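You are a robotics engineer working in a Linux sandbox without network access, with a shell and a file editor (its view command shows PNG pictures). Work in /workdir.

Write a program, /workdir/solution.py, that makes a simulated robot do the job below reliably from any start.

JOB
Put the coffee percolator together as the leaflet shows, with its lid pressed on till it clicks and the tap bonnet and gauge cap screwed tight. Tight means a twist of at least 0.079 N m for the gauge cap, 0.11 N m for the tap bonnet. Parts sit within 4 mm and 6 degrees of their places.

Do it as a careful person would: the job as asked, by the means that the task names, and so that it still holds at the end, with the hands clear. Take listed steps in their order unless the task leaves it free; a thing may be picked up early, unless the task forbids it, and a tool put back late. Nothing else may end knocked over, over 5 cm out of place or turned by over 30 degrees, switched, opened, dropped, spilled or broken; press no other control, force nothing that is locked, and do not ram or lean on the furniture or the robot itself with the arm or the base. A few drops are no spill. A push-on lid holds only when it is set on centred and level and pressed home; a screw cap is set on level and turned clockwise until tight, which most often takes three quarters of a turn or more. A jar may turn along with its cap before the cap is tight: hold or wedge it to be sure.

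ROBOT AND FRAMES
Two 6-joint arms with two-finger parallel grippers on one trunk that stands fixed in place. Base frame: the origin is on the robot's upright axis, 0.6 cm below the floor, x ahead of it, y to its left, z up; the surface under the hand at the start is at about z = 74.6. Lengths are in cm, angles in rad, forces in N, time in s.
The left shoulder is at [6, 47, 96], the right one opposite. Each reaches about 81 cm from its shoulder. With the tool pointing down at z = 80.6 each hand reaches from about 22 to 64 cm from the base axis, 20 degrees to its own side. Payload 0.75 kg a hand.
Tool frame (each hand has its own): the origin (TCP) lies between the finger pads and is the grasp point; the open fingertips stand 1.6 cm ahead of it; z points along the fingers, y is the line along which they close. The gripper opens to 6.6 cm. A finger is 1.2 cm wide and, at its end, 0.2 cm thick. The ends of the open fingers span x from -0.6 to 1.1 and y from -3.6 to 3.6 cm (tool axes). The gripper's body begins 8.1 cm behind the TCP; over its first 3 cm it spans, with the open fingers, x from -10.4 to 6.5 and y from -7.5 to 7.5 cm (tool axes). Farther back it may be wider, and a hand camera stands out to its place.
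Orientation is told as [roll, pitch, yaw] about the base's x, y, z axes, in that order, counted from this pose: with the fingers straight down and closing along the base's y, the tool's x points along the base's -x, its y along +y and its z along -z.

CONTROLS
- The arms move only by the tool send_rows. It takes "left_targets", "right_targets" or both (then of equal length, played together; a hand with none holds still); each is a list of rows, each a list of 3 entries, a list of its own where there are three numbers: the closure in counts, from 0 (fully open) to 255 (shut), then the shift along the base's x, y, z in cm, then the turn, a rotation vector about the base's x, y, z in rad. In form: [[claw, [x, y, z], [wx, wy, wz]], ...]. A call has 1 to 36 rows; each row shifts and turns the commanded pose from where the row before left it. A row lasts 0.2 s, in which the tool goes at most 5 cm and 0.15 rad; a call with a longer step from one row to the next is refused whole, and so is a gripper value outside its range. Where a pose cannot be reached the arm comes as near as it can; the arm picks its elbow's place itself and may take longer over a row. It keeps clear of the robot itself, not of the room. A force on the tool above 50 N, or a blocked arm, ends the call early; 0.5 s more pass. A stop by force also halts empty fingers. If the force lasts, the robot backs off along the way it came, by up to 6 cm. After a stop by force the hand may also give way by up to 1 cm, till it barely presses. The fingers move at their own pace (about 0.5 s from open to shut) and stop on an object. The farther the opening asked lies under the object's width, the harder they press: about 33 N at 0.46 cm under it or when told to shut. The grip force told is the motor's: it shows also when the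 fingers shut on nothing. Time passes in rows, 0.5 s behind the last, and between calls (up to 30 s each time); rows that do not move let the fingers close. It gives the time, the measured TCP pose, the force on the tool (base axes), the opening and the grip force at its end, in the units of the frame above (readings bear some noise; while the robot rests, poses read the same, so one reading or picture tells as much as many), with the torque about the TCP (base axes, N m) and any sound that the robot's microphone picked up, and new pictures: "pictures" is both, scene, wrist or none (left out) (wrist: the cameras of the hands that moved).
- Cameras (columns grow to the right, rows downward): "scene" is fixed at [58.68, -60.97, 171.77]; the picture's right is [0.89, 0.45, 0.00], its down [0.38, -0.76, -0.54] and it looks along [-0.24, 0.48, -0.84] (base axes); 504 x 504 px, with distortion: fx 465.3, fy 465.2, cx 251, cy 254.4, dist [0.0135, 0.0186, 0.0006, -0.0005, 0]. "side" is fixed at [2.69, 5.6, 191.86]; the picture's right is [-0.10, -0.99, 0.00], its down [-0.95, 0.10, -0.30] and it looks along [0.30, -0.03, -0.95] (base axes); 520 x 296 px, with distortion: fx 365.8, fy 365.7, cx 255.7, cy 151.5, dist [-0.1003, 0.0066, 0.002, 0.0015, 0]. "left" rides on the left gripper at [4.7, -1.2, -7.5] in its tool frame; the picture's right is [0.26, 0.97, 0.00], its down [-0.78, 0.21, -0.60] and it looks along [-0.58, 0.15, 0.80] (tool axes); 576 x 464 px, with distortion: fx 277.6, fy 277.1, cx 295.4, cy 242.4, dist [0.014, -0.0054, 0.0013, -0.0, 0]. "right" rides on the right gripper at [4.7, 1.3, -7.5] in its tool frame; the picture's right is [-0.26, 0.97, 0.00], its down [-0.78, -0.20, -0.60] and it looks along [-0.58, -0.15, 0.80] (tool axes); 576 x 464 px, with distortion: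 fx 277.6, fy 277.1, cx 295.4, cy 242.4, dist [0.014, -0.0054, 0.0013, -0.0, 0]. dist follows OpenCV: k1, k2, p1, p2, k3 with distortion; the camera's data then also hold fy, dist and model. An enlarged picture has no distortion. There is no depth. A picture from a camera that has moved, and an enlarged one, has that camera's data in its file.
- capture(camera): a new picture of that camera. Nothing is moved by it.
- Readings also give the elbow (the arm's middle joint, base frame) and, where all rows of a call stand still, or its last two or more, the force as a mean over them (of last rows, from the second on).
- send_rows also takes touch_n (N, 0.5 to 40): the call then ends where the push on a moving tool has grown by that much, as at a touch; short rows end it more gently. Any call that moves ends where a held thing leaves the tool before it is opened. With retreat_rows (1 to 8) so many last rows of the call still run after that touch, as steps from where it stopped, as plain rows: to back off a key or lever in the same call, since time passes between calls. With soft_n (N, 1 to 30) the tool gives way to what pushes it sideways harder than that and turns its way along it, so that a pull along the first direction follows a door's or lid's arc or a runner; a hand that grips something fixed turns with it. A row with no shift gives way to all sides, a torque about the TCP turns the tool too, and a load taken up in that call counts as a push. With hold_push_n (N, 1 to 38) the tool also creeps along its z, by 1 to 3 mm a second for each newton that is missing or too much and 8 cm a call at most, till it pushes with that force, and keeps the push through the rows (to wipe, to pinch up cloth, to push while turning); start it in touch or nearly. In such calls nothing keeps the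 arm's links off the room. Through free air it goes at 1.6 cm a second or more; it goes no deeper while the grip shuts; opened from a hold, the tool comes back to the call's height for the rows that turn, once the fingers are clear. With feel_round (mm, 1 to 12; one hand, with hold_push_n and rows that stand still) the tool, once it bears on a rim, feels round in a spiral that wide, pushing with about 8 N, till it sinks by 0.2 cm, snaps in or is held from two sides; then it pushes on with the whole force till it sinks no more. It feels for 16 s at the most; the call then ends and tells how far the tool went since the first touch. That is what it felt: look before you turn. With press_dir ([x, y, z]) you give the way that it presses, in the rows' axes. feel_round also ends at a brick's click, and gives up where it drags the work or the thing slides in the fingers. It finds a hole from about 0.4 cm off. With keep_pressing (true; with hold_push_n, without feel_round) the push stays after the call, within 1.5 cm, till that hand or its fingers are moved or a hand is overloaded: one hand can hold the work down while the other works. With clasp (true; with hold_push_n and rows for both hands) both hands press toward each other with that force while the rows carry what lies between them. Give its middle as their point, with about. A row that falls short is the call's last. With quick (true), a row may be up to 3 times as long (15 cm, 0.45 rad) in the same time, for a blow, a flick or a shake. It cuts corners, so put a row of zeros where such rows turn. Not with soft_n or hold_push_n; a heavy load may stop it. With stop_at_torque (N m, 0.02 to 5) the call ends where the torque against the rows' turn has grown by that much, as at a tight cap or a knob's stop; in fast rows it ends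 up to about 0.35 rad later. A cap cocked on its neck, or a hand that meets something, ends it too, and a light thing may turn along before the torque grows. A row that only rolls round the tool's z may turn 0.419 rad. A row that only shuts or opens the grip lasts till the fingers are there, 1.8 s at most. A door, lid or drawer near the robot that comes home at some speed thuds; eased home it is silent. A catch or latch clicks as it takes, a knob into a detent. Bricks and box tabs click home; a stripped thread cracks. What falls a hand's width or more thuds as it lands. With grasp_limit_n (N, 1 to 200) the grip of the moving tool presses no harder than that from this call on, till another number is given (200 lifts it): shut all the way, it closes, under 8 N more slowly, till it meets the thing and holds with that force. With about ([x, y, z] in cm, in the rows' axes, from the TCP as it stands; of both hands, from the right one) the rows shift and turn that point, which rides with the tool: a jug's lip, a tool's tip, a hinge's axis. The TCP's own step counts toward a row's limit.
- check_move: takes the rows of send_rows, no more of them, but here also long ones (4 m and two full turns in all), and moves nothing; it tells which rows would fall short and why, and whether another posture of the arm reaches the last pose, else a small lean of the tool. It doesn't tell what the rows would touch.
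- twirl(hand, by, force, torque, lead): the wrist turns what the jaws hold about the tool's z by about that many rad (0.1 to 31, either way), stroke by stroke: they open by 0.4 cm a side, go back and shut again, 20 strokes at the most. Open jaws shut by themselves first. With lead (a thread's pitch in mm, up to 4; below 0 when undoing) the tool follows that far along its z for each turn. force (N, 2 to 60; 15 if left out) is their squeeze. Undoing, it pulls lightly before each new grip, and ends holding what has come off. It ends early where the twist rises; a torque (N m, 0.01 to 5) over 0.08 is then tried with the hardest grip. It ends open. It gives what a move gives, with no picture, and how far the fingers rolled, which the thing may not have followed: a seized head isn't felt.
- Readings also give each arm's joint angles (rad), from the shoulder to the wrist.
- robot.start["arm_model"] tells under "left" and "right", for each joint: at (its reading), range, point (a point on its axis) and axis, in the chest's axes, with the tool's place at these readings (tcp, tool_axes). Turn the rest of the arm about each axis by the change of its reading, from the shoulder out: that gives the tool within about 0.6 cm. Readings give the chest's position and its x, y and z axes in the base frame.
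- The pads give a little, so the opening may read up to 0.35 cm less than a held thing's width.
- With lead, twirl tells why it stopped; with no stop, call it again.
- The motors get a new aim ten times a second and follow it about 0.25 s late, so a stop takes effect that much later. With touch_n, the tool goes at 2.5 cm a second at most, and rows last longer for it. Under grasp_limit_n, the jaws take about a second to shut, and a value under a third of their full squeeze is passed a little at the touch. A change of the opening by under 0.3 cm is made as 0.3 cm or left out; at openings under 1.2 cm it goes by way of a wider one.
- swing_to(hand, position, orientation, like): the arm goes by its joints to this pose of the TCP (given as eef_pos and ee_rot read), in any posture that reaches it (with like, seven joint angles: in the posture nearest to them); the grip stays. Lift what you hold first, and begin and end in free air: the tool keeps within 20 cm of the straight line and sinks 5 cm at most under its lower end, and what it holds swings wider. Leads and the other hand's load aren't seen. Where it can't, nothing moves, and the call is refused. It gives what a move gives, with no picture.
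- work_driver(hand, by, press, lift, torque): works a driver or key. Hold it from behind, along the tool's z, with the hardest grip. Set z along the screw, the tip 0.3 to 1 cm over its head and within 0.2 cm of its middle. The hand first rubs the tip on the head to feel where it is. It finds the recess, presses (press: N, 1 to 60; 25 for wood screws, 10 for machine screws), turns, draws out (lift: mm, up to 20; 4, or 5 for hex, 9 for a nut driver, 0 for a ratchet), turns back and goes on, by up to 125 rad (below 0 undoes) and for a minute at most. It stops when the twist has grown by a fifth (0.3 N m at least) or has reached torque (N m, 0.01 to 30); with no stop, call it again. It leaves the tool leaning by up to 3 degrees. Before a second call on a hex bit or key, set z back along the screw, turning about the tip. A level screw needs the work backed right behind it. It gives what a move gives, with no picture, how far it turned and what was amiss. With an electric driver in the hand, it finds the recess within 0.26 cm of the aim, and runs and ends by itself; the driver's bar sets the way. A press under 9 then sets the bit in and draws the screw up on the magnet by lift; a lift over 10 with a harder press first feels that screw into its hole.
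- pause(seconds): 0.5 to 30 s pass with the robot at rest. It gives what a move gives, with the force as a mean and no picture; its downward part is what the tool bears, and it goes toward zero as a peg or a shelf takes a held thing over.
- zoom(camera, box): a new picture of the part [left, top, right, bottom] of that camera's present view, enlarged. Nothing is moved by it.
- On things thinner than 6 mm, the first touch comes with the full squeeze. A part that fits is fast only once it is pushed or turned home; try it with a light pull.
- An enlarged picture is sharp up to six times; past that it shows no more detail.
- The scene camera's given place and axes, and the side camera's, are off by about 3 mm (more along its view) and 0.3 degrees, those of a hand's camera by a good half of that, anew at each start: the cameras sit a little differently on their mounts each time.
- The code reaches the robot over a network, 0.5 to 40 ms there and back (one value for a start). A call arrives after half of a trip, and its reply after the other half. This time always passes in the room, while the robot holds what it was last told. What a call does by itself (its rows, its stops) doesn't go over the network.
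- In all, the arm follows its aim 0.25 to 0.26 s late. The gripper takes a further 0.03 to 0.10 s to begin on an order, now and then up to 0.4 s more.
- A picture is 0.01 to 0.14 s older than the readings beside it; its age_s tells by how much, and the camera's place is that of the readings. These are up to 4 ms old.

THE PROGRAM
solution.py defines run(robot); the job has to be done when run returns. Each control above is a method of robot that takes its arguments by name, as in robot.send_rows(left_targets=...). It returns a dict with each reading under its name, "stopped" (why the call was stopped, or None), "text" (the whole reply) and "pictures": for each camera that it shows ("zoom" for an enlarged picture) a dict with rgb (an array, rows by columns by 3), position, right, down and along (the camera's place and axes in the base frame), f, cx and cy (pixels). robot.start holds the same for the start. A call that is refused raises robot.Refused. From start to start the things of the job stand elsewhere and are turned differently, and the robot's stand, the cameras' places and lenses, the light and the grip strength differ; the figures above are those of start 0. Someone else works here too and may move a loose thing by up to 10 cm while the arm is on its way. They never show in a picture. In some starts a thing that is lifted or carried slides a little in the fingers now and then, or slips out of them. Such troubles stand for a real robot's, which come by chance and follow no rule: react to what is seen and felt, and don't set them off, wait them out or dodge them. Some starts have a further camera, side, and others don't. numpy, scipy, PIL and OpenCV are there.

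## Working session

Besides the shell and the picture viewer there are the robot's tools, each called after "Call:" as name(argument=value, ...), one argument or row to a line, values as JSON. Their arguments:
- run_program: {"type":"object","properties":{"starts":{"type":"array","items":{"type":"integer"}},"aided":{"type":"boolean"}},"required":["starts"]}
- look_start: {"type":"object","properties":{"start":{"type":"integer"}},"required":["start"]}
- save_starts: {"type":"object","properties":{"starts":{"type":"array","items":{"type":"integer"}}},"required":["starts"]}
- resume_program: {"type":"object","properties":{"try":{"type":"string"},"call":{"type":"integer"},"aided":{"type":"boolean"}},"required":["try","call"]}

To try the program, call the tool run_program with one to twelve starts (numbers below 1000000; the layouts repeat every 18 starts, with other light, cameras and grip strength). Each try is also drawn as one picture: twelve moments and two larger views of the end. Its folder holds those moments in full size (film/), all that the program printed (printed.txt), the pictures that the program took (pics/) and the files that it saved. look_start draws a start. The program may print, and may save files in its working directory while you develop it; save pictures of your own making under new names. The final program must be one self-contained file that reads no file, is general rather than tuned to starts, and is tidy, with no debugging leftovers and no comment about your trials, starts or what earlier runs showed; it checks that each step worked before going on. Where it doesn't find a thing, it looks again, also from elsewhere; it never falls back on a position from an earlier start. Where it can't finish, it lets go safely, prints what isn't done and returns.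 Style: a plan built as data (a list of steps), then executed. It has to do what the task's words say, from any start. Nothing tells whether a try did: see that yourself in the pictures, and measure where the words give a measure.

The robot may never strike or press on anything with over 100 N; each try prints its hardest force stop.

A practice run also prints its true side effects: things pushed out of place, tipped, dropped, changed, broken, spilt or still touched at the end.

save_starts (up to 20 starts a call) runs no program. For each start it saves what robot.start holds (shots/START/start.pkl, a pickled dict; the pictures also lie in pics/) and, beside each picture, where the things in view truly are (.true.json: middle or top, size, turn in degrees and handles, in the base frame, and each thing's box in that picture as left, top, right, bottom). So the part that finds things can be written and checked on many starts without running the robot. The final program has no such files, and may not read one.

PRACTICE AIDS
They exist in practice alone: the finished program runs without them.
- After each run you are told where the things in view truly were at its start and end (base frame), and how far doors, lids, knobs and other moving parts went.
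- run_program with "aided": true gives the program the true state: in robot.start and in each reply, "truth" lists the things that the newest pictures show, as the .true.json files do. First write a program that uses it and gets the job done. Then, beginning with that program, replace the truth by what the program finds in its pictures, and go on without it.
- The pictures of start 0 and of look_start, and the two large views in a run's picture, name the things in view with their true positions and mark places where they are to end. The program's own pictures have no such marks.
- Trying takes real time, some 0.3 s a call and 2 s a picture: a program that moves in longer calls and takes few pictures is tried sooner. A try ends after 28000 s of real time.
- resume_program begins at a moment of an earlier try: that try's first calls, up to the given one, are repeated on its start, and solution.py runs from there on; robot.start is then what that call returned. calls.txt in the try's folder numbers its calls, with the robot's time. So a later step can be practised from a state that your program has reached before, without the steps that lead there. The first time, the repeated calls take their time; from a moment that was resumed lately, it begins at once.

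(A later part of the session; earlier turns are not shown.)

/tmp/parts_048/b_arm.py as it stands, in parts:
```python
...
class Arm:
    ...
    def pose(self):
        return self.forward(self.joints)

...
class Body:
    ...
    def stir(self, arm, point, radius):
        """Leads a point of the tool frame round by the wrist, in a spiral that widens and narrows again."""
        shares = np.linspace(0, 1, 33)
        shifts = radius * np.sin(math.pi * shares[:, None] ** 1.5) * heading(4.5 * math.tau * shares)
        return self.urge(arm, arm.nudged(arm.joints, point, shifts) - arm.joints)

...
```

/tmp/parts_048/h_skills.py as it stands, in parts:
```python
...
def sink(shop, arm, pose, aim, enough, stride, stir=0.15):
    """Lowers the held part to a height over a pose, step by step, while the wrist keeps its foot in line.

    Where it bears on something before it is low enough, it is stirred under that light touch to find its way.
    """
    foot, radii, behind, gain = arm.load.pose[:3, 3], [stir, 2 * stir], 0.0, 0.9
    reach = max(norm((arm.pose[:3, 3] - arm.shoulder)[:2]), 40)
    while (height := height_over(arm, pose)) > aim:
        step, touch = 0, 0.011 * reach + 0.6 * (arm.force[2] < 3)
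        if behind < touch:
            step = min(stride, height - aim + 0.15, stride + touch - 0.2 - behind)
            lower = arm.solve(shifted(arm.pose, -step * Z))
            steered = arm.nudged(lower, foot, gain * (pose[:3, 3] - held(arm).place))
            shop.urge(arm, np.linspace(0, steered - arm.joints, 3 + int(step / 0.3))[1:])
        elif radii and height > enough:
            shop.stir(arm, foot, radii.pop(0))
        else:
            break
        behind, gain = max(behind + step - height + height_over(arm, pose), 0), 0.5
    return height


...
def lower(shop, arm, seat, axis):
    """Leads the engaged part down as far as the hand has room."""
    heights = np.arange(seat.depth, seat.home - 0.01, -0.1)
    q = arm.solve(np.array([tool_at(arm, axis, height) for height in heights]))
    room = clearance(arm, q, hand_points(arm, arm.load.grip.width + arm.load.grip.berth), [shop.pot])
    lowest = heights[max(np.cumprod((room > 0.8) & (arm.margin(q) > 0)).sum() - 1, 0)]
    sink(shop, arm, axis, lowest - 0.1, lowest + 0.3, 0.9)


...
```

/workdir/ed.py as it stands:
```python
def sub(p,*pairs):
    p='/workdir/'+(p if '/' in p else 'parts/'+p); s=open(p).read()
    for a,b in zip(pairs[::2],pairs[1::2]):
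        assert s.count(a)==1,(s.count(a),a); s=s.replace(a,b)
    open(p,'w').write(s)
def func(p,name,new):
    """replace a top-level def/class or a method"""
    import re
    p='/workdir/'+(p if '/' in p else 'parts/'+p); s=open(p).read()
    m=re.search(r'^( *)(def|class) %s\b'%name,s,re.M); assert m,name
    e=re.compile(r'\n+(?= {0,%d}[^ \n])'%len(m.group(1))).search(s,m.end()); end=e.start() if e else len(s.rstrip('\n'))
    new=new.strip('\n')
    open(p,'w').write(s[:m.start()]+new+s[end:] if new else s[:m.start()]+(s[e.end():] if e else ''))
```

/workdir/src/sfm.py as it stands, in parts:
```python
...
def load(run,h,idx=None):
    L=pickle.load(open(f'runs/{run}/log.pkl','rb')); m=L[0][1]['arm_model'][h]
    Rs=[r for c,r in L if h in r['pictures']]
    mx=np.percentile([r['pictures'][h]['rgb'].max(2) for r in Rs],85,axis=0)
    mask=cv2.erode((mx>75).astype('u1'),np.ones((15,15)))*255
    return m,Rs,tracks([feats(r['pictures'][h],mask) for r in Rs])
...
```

```bash
cd /workdir; sed -n 322,392p parts/h_skills.py; cat parts/d_things.py parts/i_plan.py
```

```text
        goals = [resting(shape, rest, spot, yaw) for yaw in np.arange(0, 360 if rest.tilt else 1, 30) * DEG]
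        options = [(plan_carry(ways, goal.pose, 4.5, others, shop.table), goal) for goal in goals
                   if distance_to(others, outline_points(goal)).min() > 1.4 and crowding(route[-1], goal) < 3]
        yield from sorted((option for option in options if option[0].arm), key=lambda option: option[0].cost)


def move_on_table(shop, plan, goal):
    pick_up(shop, plan)
    set_down(shop, plan.arm, best_turn(shop, plan.arm, plan.arm.load, goal.pose, 4.5))


def plan_next_leg(shop, seat):
    """The best way to take a part to its seat, or on to a spot from which it gets there more easily.

    Returns the plan, and the part as it is on that spot or None.
    """
    def onward_cost(part):
        if part.axis[2] < 0.9 and seat.twist:
            upright = Thing(part.shape, frame([*part.middle[:2], shop.table]))
            standing_up = plan_carry(ways_to_shift(shop, part), upright.pose, 4.5, shop.obstacles(part.shape), shop.table)
            return 3 + standing_up.cost + onward_cost(upright)
        spins = TURNS[:max(part.shape.period // 15, 1)]
        return max(plan_fetch(shop, Thing(part.shape, pose), seat).cost for pose in part.pose @ spins)

    direct = plan_fetch(shop, shop.things[seat.part], seat)
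    options = [(direct.cost, direct, None)]
    for plan, goal in stopovers(shop, shop.things[seat.part], shop.pot.pose[None]) if direct.cost > 9 else ():
        if np.isfinite(cost := plan.cost + onward_cost(goal) + 1):
            options.append((cost, plan, goal))
        if len(options) > 6 or cost < 9:
            break
    return min(options, key=lambda option: option[0])[1:]


def bring_near(shop, seat):
    """Moves the pot and the part about until a hand can take the part straight to its seat; returns how."""
    if seat.part not in shop.things:
        raise Trouble(f"the {seat.part.name} is not to be seen on the table")
    if shortfall(shop, seat, shop.pot.pose) > 3:
        slide_pot(shop, seat)
    for number in range(5):
        plan, goal = plan_next_leg(shop, seat)
        if goal:
            move_on_table(shop, plan, goal)
        elif plan.arm:
            return plan
        elif ways_to_shift(shop, shop.things[seat.part]) and shortfall(shop, seat, shop.pot.pose) > 3:
            slide_pot(shop, seat, urgency=2 + number)
        else:
            slide_pot(shop, seat, room=10 + number)
    shop.doubted.append(shop.things[seat.part])
    raise Trouble(f"no hand can take the {seat.part.name} the way it lies")


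def fetch(shop, seat):
    """Looks at the seat, then picks up its part in such a way that it can go onto it; returns the arm."""
    plan = bring_near(shop, seat)
    axis = seat_axis(shop, plan.arm, Load(seat.part, plan.grip, inverse(plan.grasp)), seat)
    sight_seat(shop, plan.arm, seat, shifted(axis, seat.over * Z) @ plan.grasp, 2)
    pick_up(shop, plan)
    return plan.arm


# --------------------------------------------------------------------------- looking at the seats

def vantage_poses(shop, arm, near, points, count):
    """Poses near a given one from which the points show past the hand and its load, each from another side."""
    view, things = shop.look(arm), shop.obstacles()
    offsets = np.stack(np.meshgrid(np.arange(-14, 15, 2.0), np.arange(-14, 15, 2.0), (0, 3, 7)), -1).reshape(-1, 3)
    poses = shifted(near, offsets)
    poses = poses[arm.margin(arm.solve(poses)) > 0.05]


# --------------------------------------------------------------------------- the things of the job

GAUGE_X, TAP_X, FLOOR, LID_HOME, THREAD_PITCH = 12.0, 17.5, 6.0, 19.2, 0.17
TAP_GRIP = Grip((TAP_X, 0, 7.2), 3.0, (0, 180))
POT = Shape("percolator pot", [
    Round(8.0, 6.2, 20, bore=7.7, edges="tsij"), Round(8.0, 5.0, 6.2, edges=""), Round(8.26, 0, 5.0),
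    Round(2.8, 6.9, 7.0, bore=2.43, edges="i"), Round(2.8, 6.2, 6.25, bore=2.05, edges="i"),
    Block((0, 9.35, 16.7), (4.8, 2.7, 1.7)), Block((0, -9.35, 16.7), (4.8, 2.7, 1.7)),
    Block((12.3, 0, 7.05), (8.6, 1.45, 1.05), edges="x"),
    Round(1.49, 6.4, 8.1, bore=1.03, x=TAP_X, edges="tbs"), Round(1.3, 8.1, 8.9, bore=1.03, x=TAP_X, edges="tsi"),
    Round(1.1, 5.8, 6.6, x=TAP_X, edges=""), Round(0.6, 4.2, 5.8, x=TAP_X, edges="bs"),
    Round(1.04, 6.2, 9.0, bore=0.88, x=GAUGE_X), Round(0.9, 6.2, 7.0, x=GAUGE_X, edges=""),
    Block((9.5, 0, 16.2), (3.0, 1.18, 0.5), edges="x"),
    Round(1.24, 15.8, 16.6, bore=0.64, x=GAUGE_X, edges="tbs"), Round(0.9, 16.6, 17.4, bore=0.64, x=GAUGE_X)],
    [Rest(20.0)],
    [TAP_GRIP, Grip((0, 9.7, 16.7), 4.8, (90, 270)), Grip((0, -9.7, 16.7), 4.8, (90, 270))],
    period=360, sure=0.18)
STEM = Shape("pump stem", [
    Round(2.0, 0, 0.7), Round(2.0, 0.7, 1.7, taper=1.5, edges="s"), Round(1.05, 4.2, 4.5, edges="t"),
    Round(0.49, 1.7, 13.2, edges="s"), Round(0.49, 13.2, 13.5, taper=0.15, edges="t")],
    [Rest(0.7), Rest(1.2, 96.9, 2.07)], [Grip((0, 0, 11.9), 1.0)], [Grip((0, 0, z), 1.0) for z in (3, 6, 9)])
SPRING = Shape("stem spring", [Round(0.79, 0, 2.05, bore=0.67)],
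               [Rest(2.05), Rest(0.9, 90, 0.83)], [Grip((0, 0, 1.3), 1.65)], reversible=True)
BASKET = Shape("coffee basket", [
    Round(5.2, 0, 4.5, bore=5.03, edges="tsi"), Round(5.1, 0, 0.2, bore=0.56, edges=""), Round(0.8, 0, 4.5, bore=0.56, edges="tsi")],
    [Rest(4.5)], [Grip((0, 0, 3.3), 1.6, gape=1.8)])
SPREADER = Shape("water spreader", [Round(5.4, 0, 0.3, bore=0.56, edges="t"), Round(1.1, 0.3, 1.4, bore=0.56)],
                 [Rest(0.3)], [Grip((0, 0, 0.95), 2.2)])
LID = Shape("percolator lid", [
    Round(7.6, 0, 0.6, edges=""), Round(8.28, 0.6, 1.05, edges="t"), Round(8.28, 1.05, 2.25, taper=7.1, edges=""),
    Round(1.14, 2.25, 3.3, edges="bs"), Round(1.74, 3.3, 4.4, edges="bs"), Round(1.74, 4.4, 4.6, taper=0.1, edges="t")],
    [Rest(1.05)], [Grip((0, 0, 3.8), 3.5)])
LIDDED_POT = replace(POT, rests=[Rest(LID_HOME + 1.05)], solids=POT.solids + [
    replace(solid, low=solid.low + LID_HOME, high=solid.high + LID_HOME) for solid in LID.solids])
SEAL = Shape("tap seal", [
    Round(0.8, 0, 0.4, taper=-0.2, edges="bs"), Round(1.0, 0.4, 1.8, edges="bs"), Round(1.0, 1.8, 2.2, taper=0.2, edges="ts")],
    [Rest(2.2), Rest(1.0, 90, 1.0)], [Grip((0, 0, 1.7), 2.0)], reversible=True, colour="orange")
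BONNET = Shape("tap bonnet", [
    Round(1.76, 0, 2.1, bore=1.38, edges="tbs", ribs=0.1), Round(1.74, 1.4, 2.1, edges=""), Block((0, 0, 3.6), (1.44, 0.74, 3.0))],
    [Rest(1.8, 90, 1.8), Rest(1.8, 112, 2.42, steady=False), Rest(2.1)],
    [Grip((0, 0, 3.9), 0.8, (0, 180), 1.8, 1.8)], [Grip((0, 0, 1.2), 3.7)],
    period=180, colour="black", sure=0.2)
TUBE = Shape("gauge tube", [
    Round(0.5, 0, 0.4, bore=0.4, taper=-0.1, edges="bs"), Round(0.6, 0.4, 10, bore=0.4, edges="s"),
    Round(0.6, 10, 10.4, bore=0.4, taper=0.1, edges="tsi"),
    *(Round(0.61, band - 0.04, band + 0.04, bore=0.4, edges="tb", sight=20) for band in (2.6, 3.9, 5.2, 6.5, 7.8))],
    [Rest(0.6, 90, 0.6), Rest(10.4, steady=False)], [Grip((0, 0, 9.4), 1.2)], [Grip((0, 0, z), 1.2) for z in (5.2, 7.5)], reversible=True)
CAP = Shape("gauge cap", [Round(1.315, 0, 2.1, bore=0.98, edges="tbs", ribs=0.07), Round(1.3, 1.4, 2.1, edges="")],
            [Rest(2.1), Rest(1.4, 90, 1.36)], [Grip((0, 0, 1.15), 2.75, gape=1.8, berth=1.4)], colour="black", sure=0.22)
HOLDER = Shape("tube holder", [Block((0, 0, 1.5), (5, 5, 3))], [Rest(3.0)], period=90)

# The table with its two leaflets, and the room to keep out of around them; the origin is mid front edge.
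TABLE_DEPTH, TABLE_WIDTH = 46.0, 119.8
BENCH = Shape("table", [
    Block((37, 0, -0.02), (74, TABLE_WIDTH, 0.04), edges="xy"), Block((36.6, -37, 0.15), (19.2, 42.1, 0.3), edges="xy"),
    Block((35.3, 37, 13.5), (0.2, 42.1, 30.1), 30 * DEG, edges="yz"),
    Block((38.7, -37, 13.5), (0.2, 42.1, 30.1), -30 * DEG, edges="yz")])
SURROUNDINGS = Shape("surroundings", BENCH.solids[1:] + [
    Block((42, 37, 8), (10, 42, 16)), Block((37, -37, 11), (17, 28, 22)), Block((61, 0, 5), (28, 120, 10)),
    Block((48, -10.5, 6), (6, 6, 12)), Block((45, 93, 0), (90, 60, 40)), Block((9, 93.5, 16), (13, 60, 32))])
STAND = Shape("robot's stand", [Block((0, 0, 78), (38, 124, 12))])

# The room that an arm takes up as its hand turns over a neck; the origin is the TCP, with x toward the shoulder.
BUSY_ARM = Shape("arm", [Round(4.5, 0, 7), Round(8, 7, 16), Round(11.5, 9, 14.5), Block((22, 0, 36), (56, 12, 40))])


@dataclass(eq=False)
class Seat:
    """Where a part belongs: on the pot or on the stem, so far along the pot's x.

    The heights are those of the part's foot: where it first engages, how deep the hand leads it, and at home.
    The marks are points of the pot to look at, and the twist is what tightens a screwed part, in N m.
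    The part hovers so high over the mouth to be lined up, and is first stirred so far where it catches.
    """
    part: Shape
    on: Shape
    x: float
    mouth: float
    depth: float
    home: float
    marks: np.ndarray
    twist: float = 0.0
    hover: float = 2.2
    stir: float = 0.15

    @property
    def over(self):
        return self.mouth + self.hover

    @property
    def inside(self):
        return max(self.mouth - 0.9, self.depth - 0.25)

    @property
    def engaged(self):
        return min(self.inside + 0.55, self.mouth - 0.2)


# --------------------------------------------------------------------------- the plan

def rings(x, *circles):
    """Points on level circles, each given by its radius and height, round an axis of the pot."""
    return np.concatenate([radius * heading(np.arange(0, math.tau, 0.3)) + [x, 0, height] for radius, height in circles])


WELL, RIM, STEM_TOP = rings(0, (2.5, 7.0)), rings(0, (8.0, 20.0)), rings(0, (1.0, 19.9), (1.0, 18.0))
TAP, GAUGE = rings(TAP_X, (1.3, 8.9), (1.5, 7.0)), rings(GAUGE_X, (0.9, 17.4), (1.25, 15.8))
ATTEMPTS = 9

PLAN = [
    ("find the pot and its parts", Workshop.survey),
    ("stand the pump stem in the well", put_on, Seat(STEM, POT, 0, 7.0, FLOOR, FLOOR, WELL, hover=14.5), lower),
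    ("slide the spring onto the stem", put_on, Seat(SPRING, STEM, 0, 19.5, 15.5, 10.5, STEM_TOP), lower),
    ("slide the basket onto the stem", put_on, Seat(BASKET, STEM, 0, 19.5, 12.8, 12.7, STEM_TOP), lower),
    ("lay the spreader on the basket", put_on, Seat(SPREADER, STEM, 0, 19.5, 17.2, 17.2, STEM_TOP), lower),
    ("press the lid on till it clicks", put_on, Seat(LID, POT, 0, 20.0, 19.3, LID_HOME, RIM, stir=0.3), press_home),
    ("push the seal into the tap", put_on, Seat(SEAL, POT, TAP_X, 8.9, 7.9, 7.8, TAP, hover=3.2), work_in),
    ("screw the tap bonnet tight", put_on, Seat(BONNET, POT, TAP_X, 8.9, 8.6, 8.1, TAP, 0.11, hover=3.2), screw_tight),
    ("slide the gauge tube into its sockets", put_on, Seat(TUBE, POT, GAUGE_X, 17.4, 8.8, 8.0, GAUGE), lower),
    ("screw the gauge cap tight", put_on, Seat(CAP, POT, GAUGE_X, 17.4, 17.1, 16.6, GAUGE, 0.079, hover=3.2), screw_tight),
    ("take the hands away", free_hands),
]
SEATS = [arguments[0] for _, skill, *arguments in PLAN if skill is put_on]


def attempt(shop, text, skill, *arguments):
    """Carries out a step; after a trouble it frees the hands, looks at everything anew and tries again."""
    for number in range(ATTEMPTS):
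        try:
            if number:
                free_hands(shop)
            if number and skill is put_on:
                shop.survey()
            skill(shop, *arguments)
            print(f"Done: {text}.")
            return True
        except (Trouble, shop.robot.Refused) as trouble:
            print(f"Trouble while trying to {text}: {trouble}")
    return False


def run(robot):
    shop = Workshop(robot)
    for number, step in enumerate(PLAN):
        if not attempt(shop, *step):
            attempt(shop, *PLAN[-1])
            print("Not done: " + "; ".join(text for text, *_ in PLAN[number:-1] or PLAN[-1:]) + ".")
            return
```

```bash
cd /workdir; cat parts/g_shop.py; sed -n 1,243p parts/b_arm.py
```

```text
# --------------------------------------------------------------------------- the workshop

# Poses of the left hand, mirrored for the right: x, y, z, and its turn and forward lean in degrees.
READY, PARKED = (26, 36, 108, 0, 0), (24, 50, 108, 0, 0)
TOUR = [(26, 56, 104, -50, 20), (36, 52, 106, -10, 0), (40, 50, 108, -90, 0), (30, 46, 116, -40, 25), (22, 40, 98, 10, 15),
        (34, 38, 106, 0, -15), (42, 34, 108, -80, 10), (38, 30, 106, 85, -10), (36, 26, 106, 40, 0), (22, 24, 104, 0, 0),
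        (36, 14, 100, -50, 48), (43, 13, 106, -35, 26), (30, 8, 104, 0, 10), (24, 10, 104, -85, 5)]
TOUR_SHIFTS = [(0, 0, 3.5), (-3, 3, 5), (-2, -2, 7)]
NEXT_TABLE_Y, OVER_NEXT_TABLE = 44, 111
ORDER_OF_SEARCH = (POT, LID, BASKET, SPREADER, HOLDER, TUBE, STEM, SEAL, BONNET, CAP, SPRING)


def posture(arm, values):
    x, y, z, turn, lean = values
    side = np.sign(arm.shoulder[1])
    if side * y > NEXT_TABLE_Y:
        z = max(z, OVER_NEXT_TABLE)
    return frame((x, side * y, z), about(Z, side * turn * DEG) @ about(Y, -lean * DEG) @ FINGERS_DOWN)


def is_parked(arm):
    return norm(arm.pose[:3, 3] - posture(arm, PARKED)[:3, 3]) < 4


@dataclass
class Load:
    """What a hand holds, with its pose in the tool frame.

    While it is carried, the poses in which it and the tool were as it was taken are kept, too.
    """
    shape: Shape
    grip: Grip
    pose: np.ndarray
    taken_from: np.ndarray = None
    taken_with: np.ndarray = None


class Workshop(Body):
    """What is known of the table and its things, and the looks and moves that go by it."""

    def __init__(self, robot):
        super().__init__(robot)
        self.bench, self.tours, self.pot_slips = None, 0, False
        self.things, self.fitted, self.brought, self.doubted = {}, {}, {}, []

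    @property
    def table(self):
        return self.bench.place[2]

    @property
    def pot(self):
        return self.things[POT]

    def other(self, arm):
        return self.arms[arm is self.arms[0]]

    def fixtures(self):
        return [Thing(SURROUNDINGS, self.bench.pose), Thing(STAND, frame())]

    def on_pot(self):
        return [Thing(shape, self.pot.pose @ pose) for shape, pose in self.fitted.items()]

    def obstacles(self, *without):
        return self.fixtures() + [thing for thing in [*self.things.values(), *self.on_pot()] if thing.shape not in without]

    def riding_points(self, arm):
        points = hand_points(arm, max(arm.opening, OPEN * (1 - arm.claw / 255)))
        return np.r_[points, carry(arm.load.pose, arm.load.shape.points)] if arm.load else points

    def go(self, arm, pose):
        way = find_way(arm, arm.solve(pose), self.riding_points(arm), self.obstacles(), self.table)
        if way is None:
            raise Trouble(f"the {arm.side} arm finds no clear way")
        for q in way:
            self.swing({arm: q}, pace=2.0 if arm.load else 3.0, rest=3)

    def park(self, arm):
        if not is_parked(arm):
            self.go(arm, posture(arm, PARKED))

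    def travel(self, arm, pose):
        """Takes a hand to a pose, with the other one out of its way unless that is at work."""
        if not self.other(arm).load:
            self.park(self.other(arm))
        self.go(arm, pose)

    def look(self, arm, points=None, margin=0.7):
        """A new view from a hand's camera, enlarged round the points if there are any."""
        if points is None:
            return View(arm, self.robot.capture(camera=arm.side)["pictures"][arm.side])
        local = carry(inverse(arm.pose @ arm.mount), points)
        corners = np.concatenate([(local[:, :2] + side) / np.maximum(local[:, 2:], 1) for side in (margin, -margin)])
        corners = np.clip(corners * arm.lens["f"] + [arm.lens["cx"], arm.lens["cy"]], 0, arm.picture_size - 1)
        half = (arm.picture_size - 1) / 2 * np.clip(np.max(np.ptp(corners, axis=0) / arm.picture_size), 0.18, 1)
        middle = np.clip((corners.min(0) + corners.max(0)) / 2, half, arm.picture_size - 1 - half)
        box = np.r_[middle - half, middle + half].round().astype(int).tolist()
        return View(arm, self.robot.zoom(camera=arm.side, box=box)["pictures"]["zoom"])

    def tour(self):
        """Views of the whole table from both hands, from somewhat other places each time."""
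        def angles(*values):
            return {arm: arm.solve(posture(arm, value + np.r_[shift, 0, 0])) for arm, value in zip(self.arms, values)}

        views, shift = [], TOUR_SHIFTS[(self.tours - 1) % len(TOUR_SHIFTS)] if self.tours else (0, 0, 0)
        self.tours += 1
        for arm in self.arms:
            arm.set_opening(OPEN)
        self.swing(angles(READY, READY))
        for values in zip(TOUR, TOUR[::-1]):
            pictures = self.swing(angles(*values), rest=3, pictures="wrist")["pictures"]
            views += [View(arm, pictures[arm.side]) for arm in self.arms]
        self.swing({arm: arm.solve(posture(arm, PARKED)) for arm in self.arms})
        return views

    def survey(self):
        """Looks over the whole table and finds each thing that is not yet on the pot."""
        views = self.tour()
        if self.bench is None:
            if calibrate(self.arms, views) < 150:
                raise Trouble("the views of the hand cameras don't agree")
            self.bench = find_bench(views, self.arms).thing
        table_map, things = TableMap(self.bench, views), {}
        for shape in ORDER_OF_SEARCH:
            if shape not in self.fitted and (thing := self.locate(shape, table_map, things)):
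                things[shape] = thing
        if POT not in things:
            raise Trouble("the pot is not to be seen")
        self.things = things

    def locate(self, shape, table_map, found):
        """The thing of that shape among those not found so far, or None.

        A match counts for less at a place where the thing couldn't be taken before, since it may be mistaken.
        """
        def trust(result):
            doubts = sum(old.shape is shape and norm(old.middle - result.thing.middle) < 1.5 for old in self.doubted)
            return result.share * 0.85 ** doubts

        others = [self.fixtures()[0], *found.values()]
        if shape is TUBE and HOLDER in found:
            tube = Thing(TUBE, shifted(found[HOLDER].pose, 0.5 * Z))
            in_holder = fit(tube, best_views(tube, table_map.views, others, 8), Leeway((0.15, 0.15, 0.05)), others)
            if in_holder.share >= 0.7 * SURE:
                return in_holder.thing
        guises = [POT, LIDDED_POT] if shape is POT and LID in self.brought else [shape]
        matches = [result for guise in guises for result in table_map.find(guise, others) if result.share >= SURE]
        return Thing(shape, max(matches, key=trust).thing.pose) if matches else None


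# --------------------------------------------------------------------------- arms

SIDES = ("left", "right")
OPEN = 6.59
JOINT_LOW = np.array([-2.0, -1.5, 0.58, -2.6, 0.2, -2.95])
JOINT_HIGH = np.array([2.0, 1.17, 2.75, 2.6, 2.1, 2.95])
DEAD_BAND = np.array([0.0055, 0.012, 0.007, 0.001, 0.001, 0.002])
STIFFNESS = np.array([150, 150, 320, 35, 35, 35])  # N m / rad
WRIST_FRICTION = 0.06  # N m
MAX_ROWS = 36


class Arm:
    """Kinematics of one arm.

    Its true joint angles are the motors' plus offsets, and its foot sits a little askew; both are calibrated.
    The motors trail their command by the arm's sag, and by the slack that friction or a push takes up.
    """

    def __init__(self, side, start):
        model = start["arm_model"][side]
        points = np.array(model["point"])
        self.side = side
        self.shoulder = points[1] + np.round(start["chest position"], 1)
        self.upper, self.fore = norm(points[3] - points[1]), norm(points[5] - points[3])
        self.hand = norm(model["tcp"] - points[5])
        self.crank = angle_between(unit(points[3] - points[1]), unit(points[5] - points[3]))
        self.crank = model["at"][3] - self.crank
        self.offsets, self.foot = np.zeros(6), frame()
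        self.slack = np.zeros(6)
        self.claw, self.load, self.tried = 0, None, []
        self.lens = {name: start["pictures"][side][name] for name in ("f", "cx", "cy")}
        self.picture_size = np.array(start["pictures"][side]["rgb"].shape[1::-1])
        self.read(start)
        self.command = self.told_angles(frame(start[f"{side}_eef_pos"] + 0.8 * Z, FINGERS_DOWN))
        self.mount = self.told_mount = inverse(self.told_pose(self.motors)) @ camera_pose(start["pictures"][side])

    def read(self, reply):
        value = lambda name: reply[f"{self.side}_{name}"]
        axes = Rotation.from_euler("xyz", value("ee_rot")).as_matrix() @ FINGERS_DOWN
        self.motors = self.told_angles(frame(value("eef_pos"), axes))
        self.force = np.array(reply.get(f"{self.side}_mean force", value("wrist_force")))
        self.torque = np.array(value("ft_torque"))
        self.twist = -self.torque @ axes[:, 2]
        self.opening, self.squeeze = value("gripper_width"), value("finger_force")

    @property
    def joints(self):
        return self.motors + self.offsets

    @property
    def pose(self):
        return self.forward(self.joints)

    def elbow(self, q):
        lean = q[..., 1, None] + self.crank
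        return self.shoulder + self.upper * (heading(q[..., 0]) * np.sin(lean) + Z * np.cos(lean))

    def forward(self, q):
        return self.foot @ self.told_pose(q)

    def solve(self, pose):
        return self.told_angles(inverse(self.foot) @ pose)

    def told_pose(self, q):
        fore = about(Z, q[..., 0]) @ about(Y, q[..., 1] + q[..., 2])
        axes = fore @ about(Z, q[..., 3]) @ about(Y, q[..., 4]) @ about(Z, q[..., 5])
        return frame(self.elbow(q) + self.fore * fore[..., 2] + self.hand * axes[..., 2], axes)

    def told_angles(self, pose):
        wrist = pose[..., :3, 3] - self.hand * pose[..., :3, 2] - self.shoulder
        a, b = self.upper, self.fore
        bend = np.arccos(np.clip((norm(wrist) ** 2 - a * a - b * b) / (2 * a * b), -1, 1))
        lean = np.arctan2(norm(wrist[..., :2]), wrist[..., 2]) - np.arctan2(b * np.sin(bend), a + b * np.cos(bend))
        m = about(Y, -lean - bend) @ about(Z, -bearing(wrist)) @ pose[..., :3, :3]
        return np.stack([bearing(wrist), lean - self.crank, bend + self.crank,
                         np.arctan2(m[..., 1, 2], m[..., 0, 2]), np.arccos(np.clip(m[..., 2, 2], -1, 1)),
                         np.arctan2(m[..., 2, 1], -m[..., 2, 0])], -1)

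    def margin(self, q):
        """How far true joint angles keep inside the joints' working ranges."""
        motors = q - self.offsets
        return np.minimum(motors - JOINT_LOW, JOINT_HIGH - motors).min(-1)

    def nudged(self, q, point, shifts):
        """Joint angles with which the wrist alone shifts a point of the tool frame sideways."""
        places = carry(self.forward(q + 1e-3 * np.eye(7, 6)[[3, 4, 6]]), point[None])[:, 0, :2]
        levers = 1e3 * (places[:2] - places[2])
        return q + shifts[..., :2] @ levers.T @ np.linalg.inv(levers @ levers.T + 4 * np.eye(2)) @ np.eye(6)[3:5]

    def leaning(self, point, force):
        """The lead of the motors' aims with which a point of the tool frame pushes with a force."""
        places = carry(self.forward(self.joints + 1e-3 * np.eye(7, 6)), point[None])[:, 0]
        return 10 * (places[:6] - places[6]) @ force / STIFFNESS

    def trimmed(self, goal, point):
        """Joint angles for a goal; stiff joints that would hardly move stay put, and the wrist makes up for them."""
        q = self.solve(goal)
        q[:3] = np.where(np.abs(q - self.joints) < 0.004, self.joints, q)[:3]
        return self.nudged(q, point, (carry(goal, point[None]) - carry(self.forward(q), point[None]))[0])

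    def set_opening(self, opening):
        self.claw = int(round(255 * (1 - np.clip(opening / OPEN, 0, 1))))

    def changes(self, path):
        """The changes of command that lead through true joint angles, and the lead at their end.

        The command runs ahead of each joint by the dead band of its friction.
        """
        aims, last, lead = [], self.joints, np.clip(self.slack, -DEAD_BAND, DEAD_BAND)
        for q in path:
            step = q - last
            moving = np.abs(step) > 0.002
            lead, last = np.where(moving, np.sign(step) * DEAD_BAND, lead), np.where(moving, q, last)
            aims.append(q + lead)
        return aims - self.joints - self.slack, lead

    def rows(self, changes, rest):
        """Rows that change the command by these angles, split if too long, followed by so many that stand still."""
        poses = self.told_pose(self.command + np.r_[np.zeros((1, 6)), changes])
        shifts = np.diff(poses[:, :3, 3], axis=0)
        turns = rotvec(poses[1:, :3, :3] @ np.swapaxes(poses[:-1, :3, :3], 1, 2))
        pieces = 1 + np.maximum(norm(shifts) / 4.9, norm(turns) / 0.147).astype(int)
        moving = [[self.claw, (s / n).tolist(), (t / n).tolist()] for s, t, n in zip(shifts, turns, pieces) for _ in range(n)]
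        return moving + [[self.claw, [0] * 3, [0] * 3]] * rest

    def count_rows(self, start, end, pace):
        poses = self.forward(np.linspace(start, end, 9))
        shift = norm(np.diff(poses[:, :3, 3], axis=0)).max()
        turn = norm(rotvec(poses[1:, :3, :3] @ np.swapaxes(poses[:-1, :3, :3], 1, 2))).max()
        return 1 + int(max(8 * shift / pace, 8 * turn / 0.1, np.abs(end - start).max() / 0.14))


def camera_pose(picture):
    axes = np.array([picture["right"], picture["down"], picture["along"]]).T
    return frame(picture["position"], Rotation.from_matrix(axes).as_matrix())


class Body:
    """Both arms, moved by way of the robot's controls."""

    def __init__(self, robot):
        self.robot = robot
        self.arms = [Arm(side, robot.start) for side in SIDES]
        self.has_clicked = False

    def call(self, control, **arguments):
        reply = getattr(self.robot, control)(**arguments)
        for arm in self.arms:
            arm.read(reply)
        self.has_clicked |= any(sound in (reply.get("heard") or "") for sound in ("snap", "click"))
        return reply

    def send(self, changes, rest, **options):
        """Changes the commands of arms row by row; a row that is out of reach is the last."""
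        aims = {arm: arm.motors + arm.slack for arm in changes}
        rows = {f"{arm.side}_targets": arm.rows(angles, rest) for arm, angles in changes.items()}
        reply = self.call("send_rows", **rows, **options)
        fell_short = re.search(r"(\w+ hand out of reach)\D*(\d+)", reply["text"])
        for arm, angles in changes.items():
            change = angles[:fell_short and int(fell_short[2])][-1]
            if reply["stopped"]:
                arm.command, arm.slack = arm.motors, np.zeros(6)
            else:
                arm.command, arm.slack = arm.command + change, aims[arm] + change - arm.motors
        if fell_short or reply["stopped"] and not ("stop_at_torque" in options and "torque" in reply["stopped"]):
            raise Trouble(reply["stopped"] or fell_short[1])
        return reply

    def play(self, paths, rest=0, touching=False, **options):
        """Moves arms through equally long lists of true joint angles, one row for each.

        In free air, what a joint lags beyond its dead band is sag, which later moves make up for.
        """
        for arm, path in paths.items():
            if arm.margin(path[-1]) < min(arm.margin(arm.joints) - 0.05, -0.2):
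                raise Trouble(f"the goal of the {arm.side} hand is beyond its reach")
        length = len(next(iter(paths.values())))
        for first in range(0, max(length - 1, 1), MAX_ROWS - rest - 1):
            changes, leads, before = {}, {}, {arm: arm.motors for arm in paths}
            for arm, path in paths.items():
                changes[arm], leads[arm] = arm.changes(path[first:first + MAX_ROWS - rest])
            reply = self.send(changes, rest, **options)
            for arm, lead in () if touching else leads.items():
                sliding = (arm.motors - before[arm]) * lead > 0.004 * DEAD_BAND
                arm.slack = np.clip(arm.slack + 0.7 * sliding * (lead - arm.slack), -DEAD_BAND, DEAD_BAND)
        return reply

    def glide(self, arm, goal, pace=1.5, **options):
        """Moves the tool along a straight line."""
        start = arm.pose
        turn = norm(rotvec(goal[:3, :3] @ start[:3, :3].T))
        count = 1 + int(max(norm(goal[:3, 3] - start[:3, 3]) / pace, turn / 0.09))
        return self.play({arm: arm.solve(between(start, goal, np.arange(1, count + 1) / count))}, **options)

    def settle(self, arm, goal, point, tolerance):
        """Corrects until a point of the tool frame is where the goal has it, and returns by how much it is off.

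        Every move ends with some scatter, so a correction goes only part of the way.
        """
        for share in (1, 0.8, 0.6, 0.5, 0.5, 0.5, 0.5, 0.5):
            self.glide(arm, arm.forward(arm.joints + share * (arm.trimmed(goal, point) - arm.joints)), pace=0.6, rest=2)
            miss = (carry(arm.pose, point[None]) - carry(goal, point[None]))[0]
            if share < 1 and norm(miss) > 0.7 or norm(arm.force) > 25:
                raise Trouble(f"something holds the {arm.side} hand {norm(miss):.1f} cm off its goal")
            if norm(miss[:2]) < tolerance and abs(miss[2]) < tolerance + 0.1:
                break
        return miss

    def urge(self, arm, changes, **options):
        """Adds to the motors' command row by row, so that a push that the arm gives is kept."""
        return self.send({arm: changes}, 3, **options)

    def push(self, arm, point, force):
        """Adds so much to the downward push at a point of the tool frame."""
        return self.urge(arm, np.linspace(0, arm.leaning(point, -force * Z), 4 + int(abs(force) / 3))[1:])

    def roll(self, arm, angle, **options):
        """Turns the last joint alone, keeping any push; returns whether a torque has stopped it."""
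        calls = 1 + int(abs(angle) / 3.2)
        changes = np.linspace(0, np.eye(6)[5] * angle / calls, 2 + int(abs(angle) / calls / 0.1))[1:]
        return any(self.urge(arm, changes, **options)["stopped"] for _ in range(calls))

    def stir(self, arm, point, radius):
        """Leads a point of the tool frame round by the wrist, in a spiral that widens and narrows again."""
        shares = np.linspace(0, 1, 33)
        shifts = radius * np.sin(math.pi * shares[:, None] ** 1.5) * heading(4.5 * math.tau * shares)
        return self.urge(arm, arm.nudged(arm.joints, point, shifts) - arm.joints)

    def swing(self, goals, pace=3.0, **options):
        """Moves one arm or both straight through joint space."""
        count = max(arm.count_rows(arm.joints, q, pace) for arm, q in goals.items())
        return self.play({arm: np.linspace(arm.joints, q, count + 1)[1:] for arm, q in goals.items()}, **options)

    def relax(self, arm):
        """Ends any push of the arm."""
        self.play({arm: [arm.joints]}, rest=3, touching=True)

    def grip(self, arm, opening):
        arm.set_opening(opening)
        self.relax(arm)
```

```bash
cd /workdir; grep -c "gauge tube doesn't sit" runs/0{40,42,45,48}_*/out.txt | grep -v ":0"; for f in runs/04[058]_*/out.txt; do echo -n "$f: "; grep -E "SUNK gauge tube to (8|9)\." $f | head -1; done | cut -c1-120; cat mk.py | head -60
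```

```text
runs/048_start237/out.txt:3
runs/040_start180/out.txt: runs/040_start181/out.txt:   #679 SUNK gauge tube to 8.68 aim 8.70 off [0.08 0.04]
runs/040_start182/out.txt:   #615 SUNK gauge tube to 8.52 aim 8.70 off [-0.03  0.05]
runs/040_start183/out.txt: runs/040_start184/out.txt: runs/040_start185/out.txt: runs/040_start186/out.txt: runs/040_sta
runs/040_start43/out.txt: runs/040_start46/out.txt: runs/045_start204/out.txt: runs/045_start211/out.txt:   #611 SUNK ga
runs/045_start220/out.txt:   #767 SUNK gauge tube to 8.67 aim 8.70 off [-0.07  0.04]
runs/045_start223/out.txt:   #566 SUNK gauge tube to 8.86 aim 8.70 off [0.03 0.22]
runs/045_start224/out.txt: runs/045_start226/out.txt:   #649 SUNK gauge tube to 8.68 aim 8.70 off [0.03 0.14]
runs/045_start227/out.txt:   #594 SUNK gauge tube to 8.59 aim 8.70 off [-0.03 -0.02]
runs/045_start228/out.txt:   #610 SUNK gauge tube to 8.78 aim 8.70 off [0.09 0.02]
runs/045_start230/out.txt:   #562 SUNK gauge tube to 8.86 aim 8.70 off [ 0.15 -0.14]
runs/045_start231/out.txt:   #627 SUNK gauge tube to 9.10 aim 8.70 off [0.2  0.14]
runs/048_start204/out.txt:   #724 SUNK gauge tube to 8.96 aim 8.70 off [0.04 0.14]
runs/048_start224/out.txt:   #640 SUNK gauge tube to 8.88 aim 8.70 off [-0.02 -0.06]
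runs/048_start232/out.txt:   #693 SUNK gauge tube to 8.60 aim 8.70 off [0.   0.05]
runs/048_start233/out.txt:   #613 SUNK gauge tube to 8.86 aim 8.70 off [0.06 0.1 ]
runs/048_start234/out.txt:   #822 SUNK gauge tube to 8.79 aim 8.70 off [0.21 0.07]
runs/048_start235/out.txt:   #654 SUNK gauge tube to 8.54 aim 8.70 off [-0.02  0.09]
runs/048_start236/out.txt:   #629 SUNK gauge tube to 8.69 aim 8.70 off [0.09 0.08]
runs/048_start237/out.txt:   #619 SUNK gauge tube to 9.05 aim 8.70 off [0.05 0.27]
runs/048_start238/out.txt:   #685 SUNK gauge tube to 9.01 aim 8.70 off [0.01 0.17]
runs/048_start239/out.txt:   #548 SUNK gauge tube to 8.64 aim 8.70 off [-0.14  0.  ]
#!/usr/bin/env python3
"""mk.py [run call] [exp files] [K=V]"""
import sys,glob,base64
a=sys.argv[1:]; s=''.join(open(f).read() for f in sorted(glob.glob('parts/*.py')))
if a!=['final']:
    s+=open('exp/dev.py').read()+open('exp/trace.py').read()
    if a and '_start' in a[0]:
        s+='\nSTATE=%r\nBASE=%s\n'%(base64.b64encode(open(f'runs/{a[0]}/state_{a[1]}.pkl','rb').read()),a[1]); a=a[2:]
    for x in a: s+='\n'+(x if '=' in x else open('exp/%s.py'%x).read())+'\n'
open('solution.py','w').write(s); compile(s,'solution.py','exec')
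```

```bash
cd /workdir; cat > /tmp/e.py <<'EOF'
from ed import *
sub('parts/h_skills.py', "    foot, radii, behind, gain = arm.load.pose[:3, 3], [stir, 2 * stir], 0.0, 0.9\n", "    foot, catches, behind, gain = arm.load.pose[:3, 3], [], 0.0, 0.9\n")
sub('parts/h_skills.py', """        elif radii and height > enough:
            shop.stir(arm, foot, radii.pop(0))
""", """        elif height > enough and (tries := sum(catch < height + 0.4 for catch in catches)) < 2:
            catches.append(height)
            shop.stir(arm, foot, (tries + 1) * stir)
""")
sub('parts/h_skills.py', "sink(shop, arm, axis, lowest - 0.1, lowest + 0.3, 0.9)", "sink(shop, arm, axis, lowest - 0.1, max(lowest, seat.home + 0.3), 0.9)")
EOF
PYTHONPATH=. python3 /tmp/e.py; grep -n "catches" parts/h_skills.py; ./o 048_start238 695 745 | cut -c1-170 | head -70
```

```text
100:    foot, catches, behind, gain = arm.load.pose[:3, 3], [], 0.0, 0.9
109:        elif height > enough and (tries := sum(catch < height + 0.4 for catch in catches)) < 2:
110:            catches.append(height)
 #698 settle tol 0.350 in 1: [-0.01 0.03 -0.1 ]
 #700 settle tol 0.100 in 1: [-0.01 0. -0.11]
 #702 hold left pot pitch 15 opening 4.98 q [-0.9 0.14 1.9 0.13 0.86 -0.46]
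 #706 glide lead_pot miss [0.35 -0.39 0.09] turn [-0.67 -0.39 -0.23] F [5.6 -6.7 -4.2] in pot [0.31 0.67 0.07]
 #708 glide let_go miss [-0.11 -0.06 0.03] turn [-0.32 -0.04 -0.37] F [0.28 0.19 -1.34] 
 #709 glide drag_pot miss [0.08 0.21 0.08] turn [-0.13 -0.03 0.17] F [0.44 -0.05 -1.33] 
 #710 fit check_pot pot share 0.28 n 560 d [-0. -0. 0.]
 #710 fit check_pot pot share 0.28 n 560 d [-0. 0. 0.]
 #714 settle tol 0.350 in 2: [-0.07 -0.07 -0.1 ]
 #717 settle tol 0.100 in 2: [-0. -0.06 0.03]
 #719 hold left pot pitch 30 opening 4.98 q [-0.96 0.03 2.13 0.42 0.55 2.39]
 #723 glide lead_pot miss [-0.15 -0.28 -0.32] turn [0.17 -0.11 -0.22] F [4.2 -6.7 -7.1] in pot [0.07 0.21 0.16]
 #725 glide let_go miss [0.26 0.02 0.28] turn [0.1 -0.85 0.27] F [-0.62 0.26 -1.76] 
 #726 glide drag_pot miss [0.31 0.08 0.04] turn [0.01 -0.09 0.6 ] F [0.01 0.2 -1.47] 
 #727 fit check_pot pot share 0.32 n 377 d [0. 0. 0.] turn [0. 0. 0.01]
 #727 fit check_pot pot share 0.33 n 400 d [-0.23 0.18 0. ] turn [0. 0. 1.26]
 #730 settle tol 0.350 in 1: [0.11 0.05 0.1 ]
 #732 settle tol 0.100 in 1: [-0.07 0.02 0.01]
 #734 hold left pot pitch 8 opening 4.98 q [-0.87 0.22 1.77 0.05 1.04 -0.35]
 #743 glide let_go miss [0.34 0.09 -0.29] turn [0.94 -0.53 0.21] F [0.28 0.07 -1.6 ] 
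 #744 glide drag_pot miss [-0.26 -0.18 -0.06] turn [0.12 -0.01 -0.31] F [-0.03 0.01 -1.21] 
 #745 fit check_pot pot share 0.34 n 530 d [-0.12 0.08 0. ] turn [0. 0. 0.49]
 #745 fit check_pot pot share 0.34 n 530 d [-0.12 0.08 0. ] turn [0. 0. 0.49]
```

```bash
cd /workdir; cat td5.py | head -30; ./o 048_start236 436 475 | cut -c1-170 | head -60
```

```text
import pickle,sys,numpy as np
np.set_printoptions(precision=2,suppress=True,linewidth=200)
run,a,b,part=sys.argv[1],int(sys.argv[2]),int(sys.argv[3]),sys.argv[4]
f=open(f'runs/{run}/log.pkl','rb')
for n in range(b+1):
    try: name,k,r=pickle.load(f)
    except EOFError: break
    if n<a or name!='send_rows': continue
    s='left' if 'left_targets' in k else 'right'; rows=k[s+'_targets']
    T={t['name']:t for t in r.get('truth') or []}; p=T.get('percolator pot'); c=T.get(part); o=[]
    if p and c:
        y=np.radians(p['yaw']-90); R=np.array([[np.cos(y),np.sin(y),0],[-np.sin(y),np.cos(y),0],[0,0,1]])
        o=['pot',p['yaw'],p['tilt'],'part',R@(np.array(c['centre'])-p['centre'])+[5.13,0,0],c['yaw'],c['tilt']]
    print(n,len(rows),'z%.2f'%r[s+'_eef_pos'][2],'q6 %.2f'%r[s+'_joint angles'][6],'F',np.array(r[s+'_wrist_force']).round(),'T%.2f'%r[s+'_ft_torque'][2],'w%.2f'%r[s+'_gripper_width'],*o,r.get('heard') or '')
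 #436 load at [0.32 0.02 1.2 ] axis [1. 0. 0.]
 #441 settle tol 0.150 in 5: [-0.04 0.07 0.03]
 #442 glide set_down miss [-0.26 0.09 -0.25] turn [0.29 0.59 -0.31] F [-0.2 -0.44 0.98] in pot [41.89 -23.36 2.49]
 #443 urge sink F [0.13 -0.3 0.89] [42.07 -23.13 2. ] lag [-0.44 0.23 -0.26]
 #444 urge sink F [-0.94 -0.23 5.42] [42.11 -23.11 1.75] lag [-0.49 0.25 -0.41]
 #445 urge sink F [-3.99 -0.89 21.73] [42.22 -23.05 1.6 ] lag [-0.63 0.32 -0.68]
 #446 urge sink F [-3.28 -2.32 21.98] [42.28 -23.01 1.52] lag [-0.76 0.39 -0.84]
 #446 SUNK tap bonnet to -0.22 aim -0.40 off [0.21 -0.12]
 #448 glide let_go miss [0.31 -0.07 0.12] turn [-0.32 -0.53 0.03] F [-0.6 0.38 -1.51] 
 #452 settle tol 0.350 in 1: [0.1 0. 0.27]
 #454 settle tol 0.100 in 1: [-0.04 -0.02 -0.1 ]
 #456 hold right tap bonnet pitch 45 opening 0.70 q [-0.56 0.64 1.94 0.34 1.29 0.29]
 #457 glide pick_up miss [0.03 0.07 0.01] turn [0.22 -0.43 0.22] F [1.64 -1.1 -1.48] in pot [41.88 -22.57 5.74]
 #458 load at [0.47 -0. 1.18] axis [-0.73 0.01 -0.69]
 #461 load at [0.47 0.01 1.19] axis [-0.73 0.01 -0.69]
 #465 settle tol 0.150 in 4: [0.14 0.04 0.16]
 #466 glide set_down miss [-0.26 0.03 -0.13] turn [0.06 0.66 0.08] F [0.81 0.55 0.66] in pot [44.48 -23.12 0.81]
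 #467 urge sink F [-0.09 -0.02 0.63] [44.59 -23. 0.3 ] lag [-0.28 -0.17 -0.23]
 #468 urge sink F [-0.74 0.31 2.55] [44.6 -23.12 -0.08] lag [-0.15 -0.12 -0.28]
 #469 urge sink F [-2.72 3. 18.55] [44.72 -23.17 -0.12] lag [-0.08 0. -0.71]
 #470 urge sink F [-3.78 4.33 26.76] [44.79 -23.16 -0.13] lag [-0.02 0.11 -1.07]
 #470 SUNK tap bonnet to -0.07 aim -0.40 off [-0.18 -0.27]
 #472 glide let_go miss [0.21 0.05 0.13] turn [0.23 -0.39 0.07] F [1.31 0.52 -1.66] 
```

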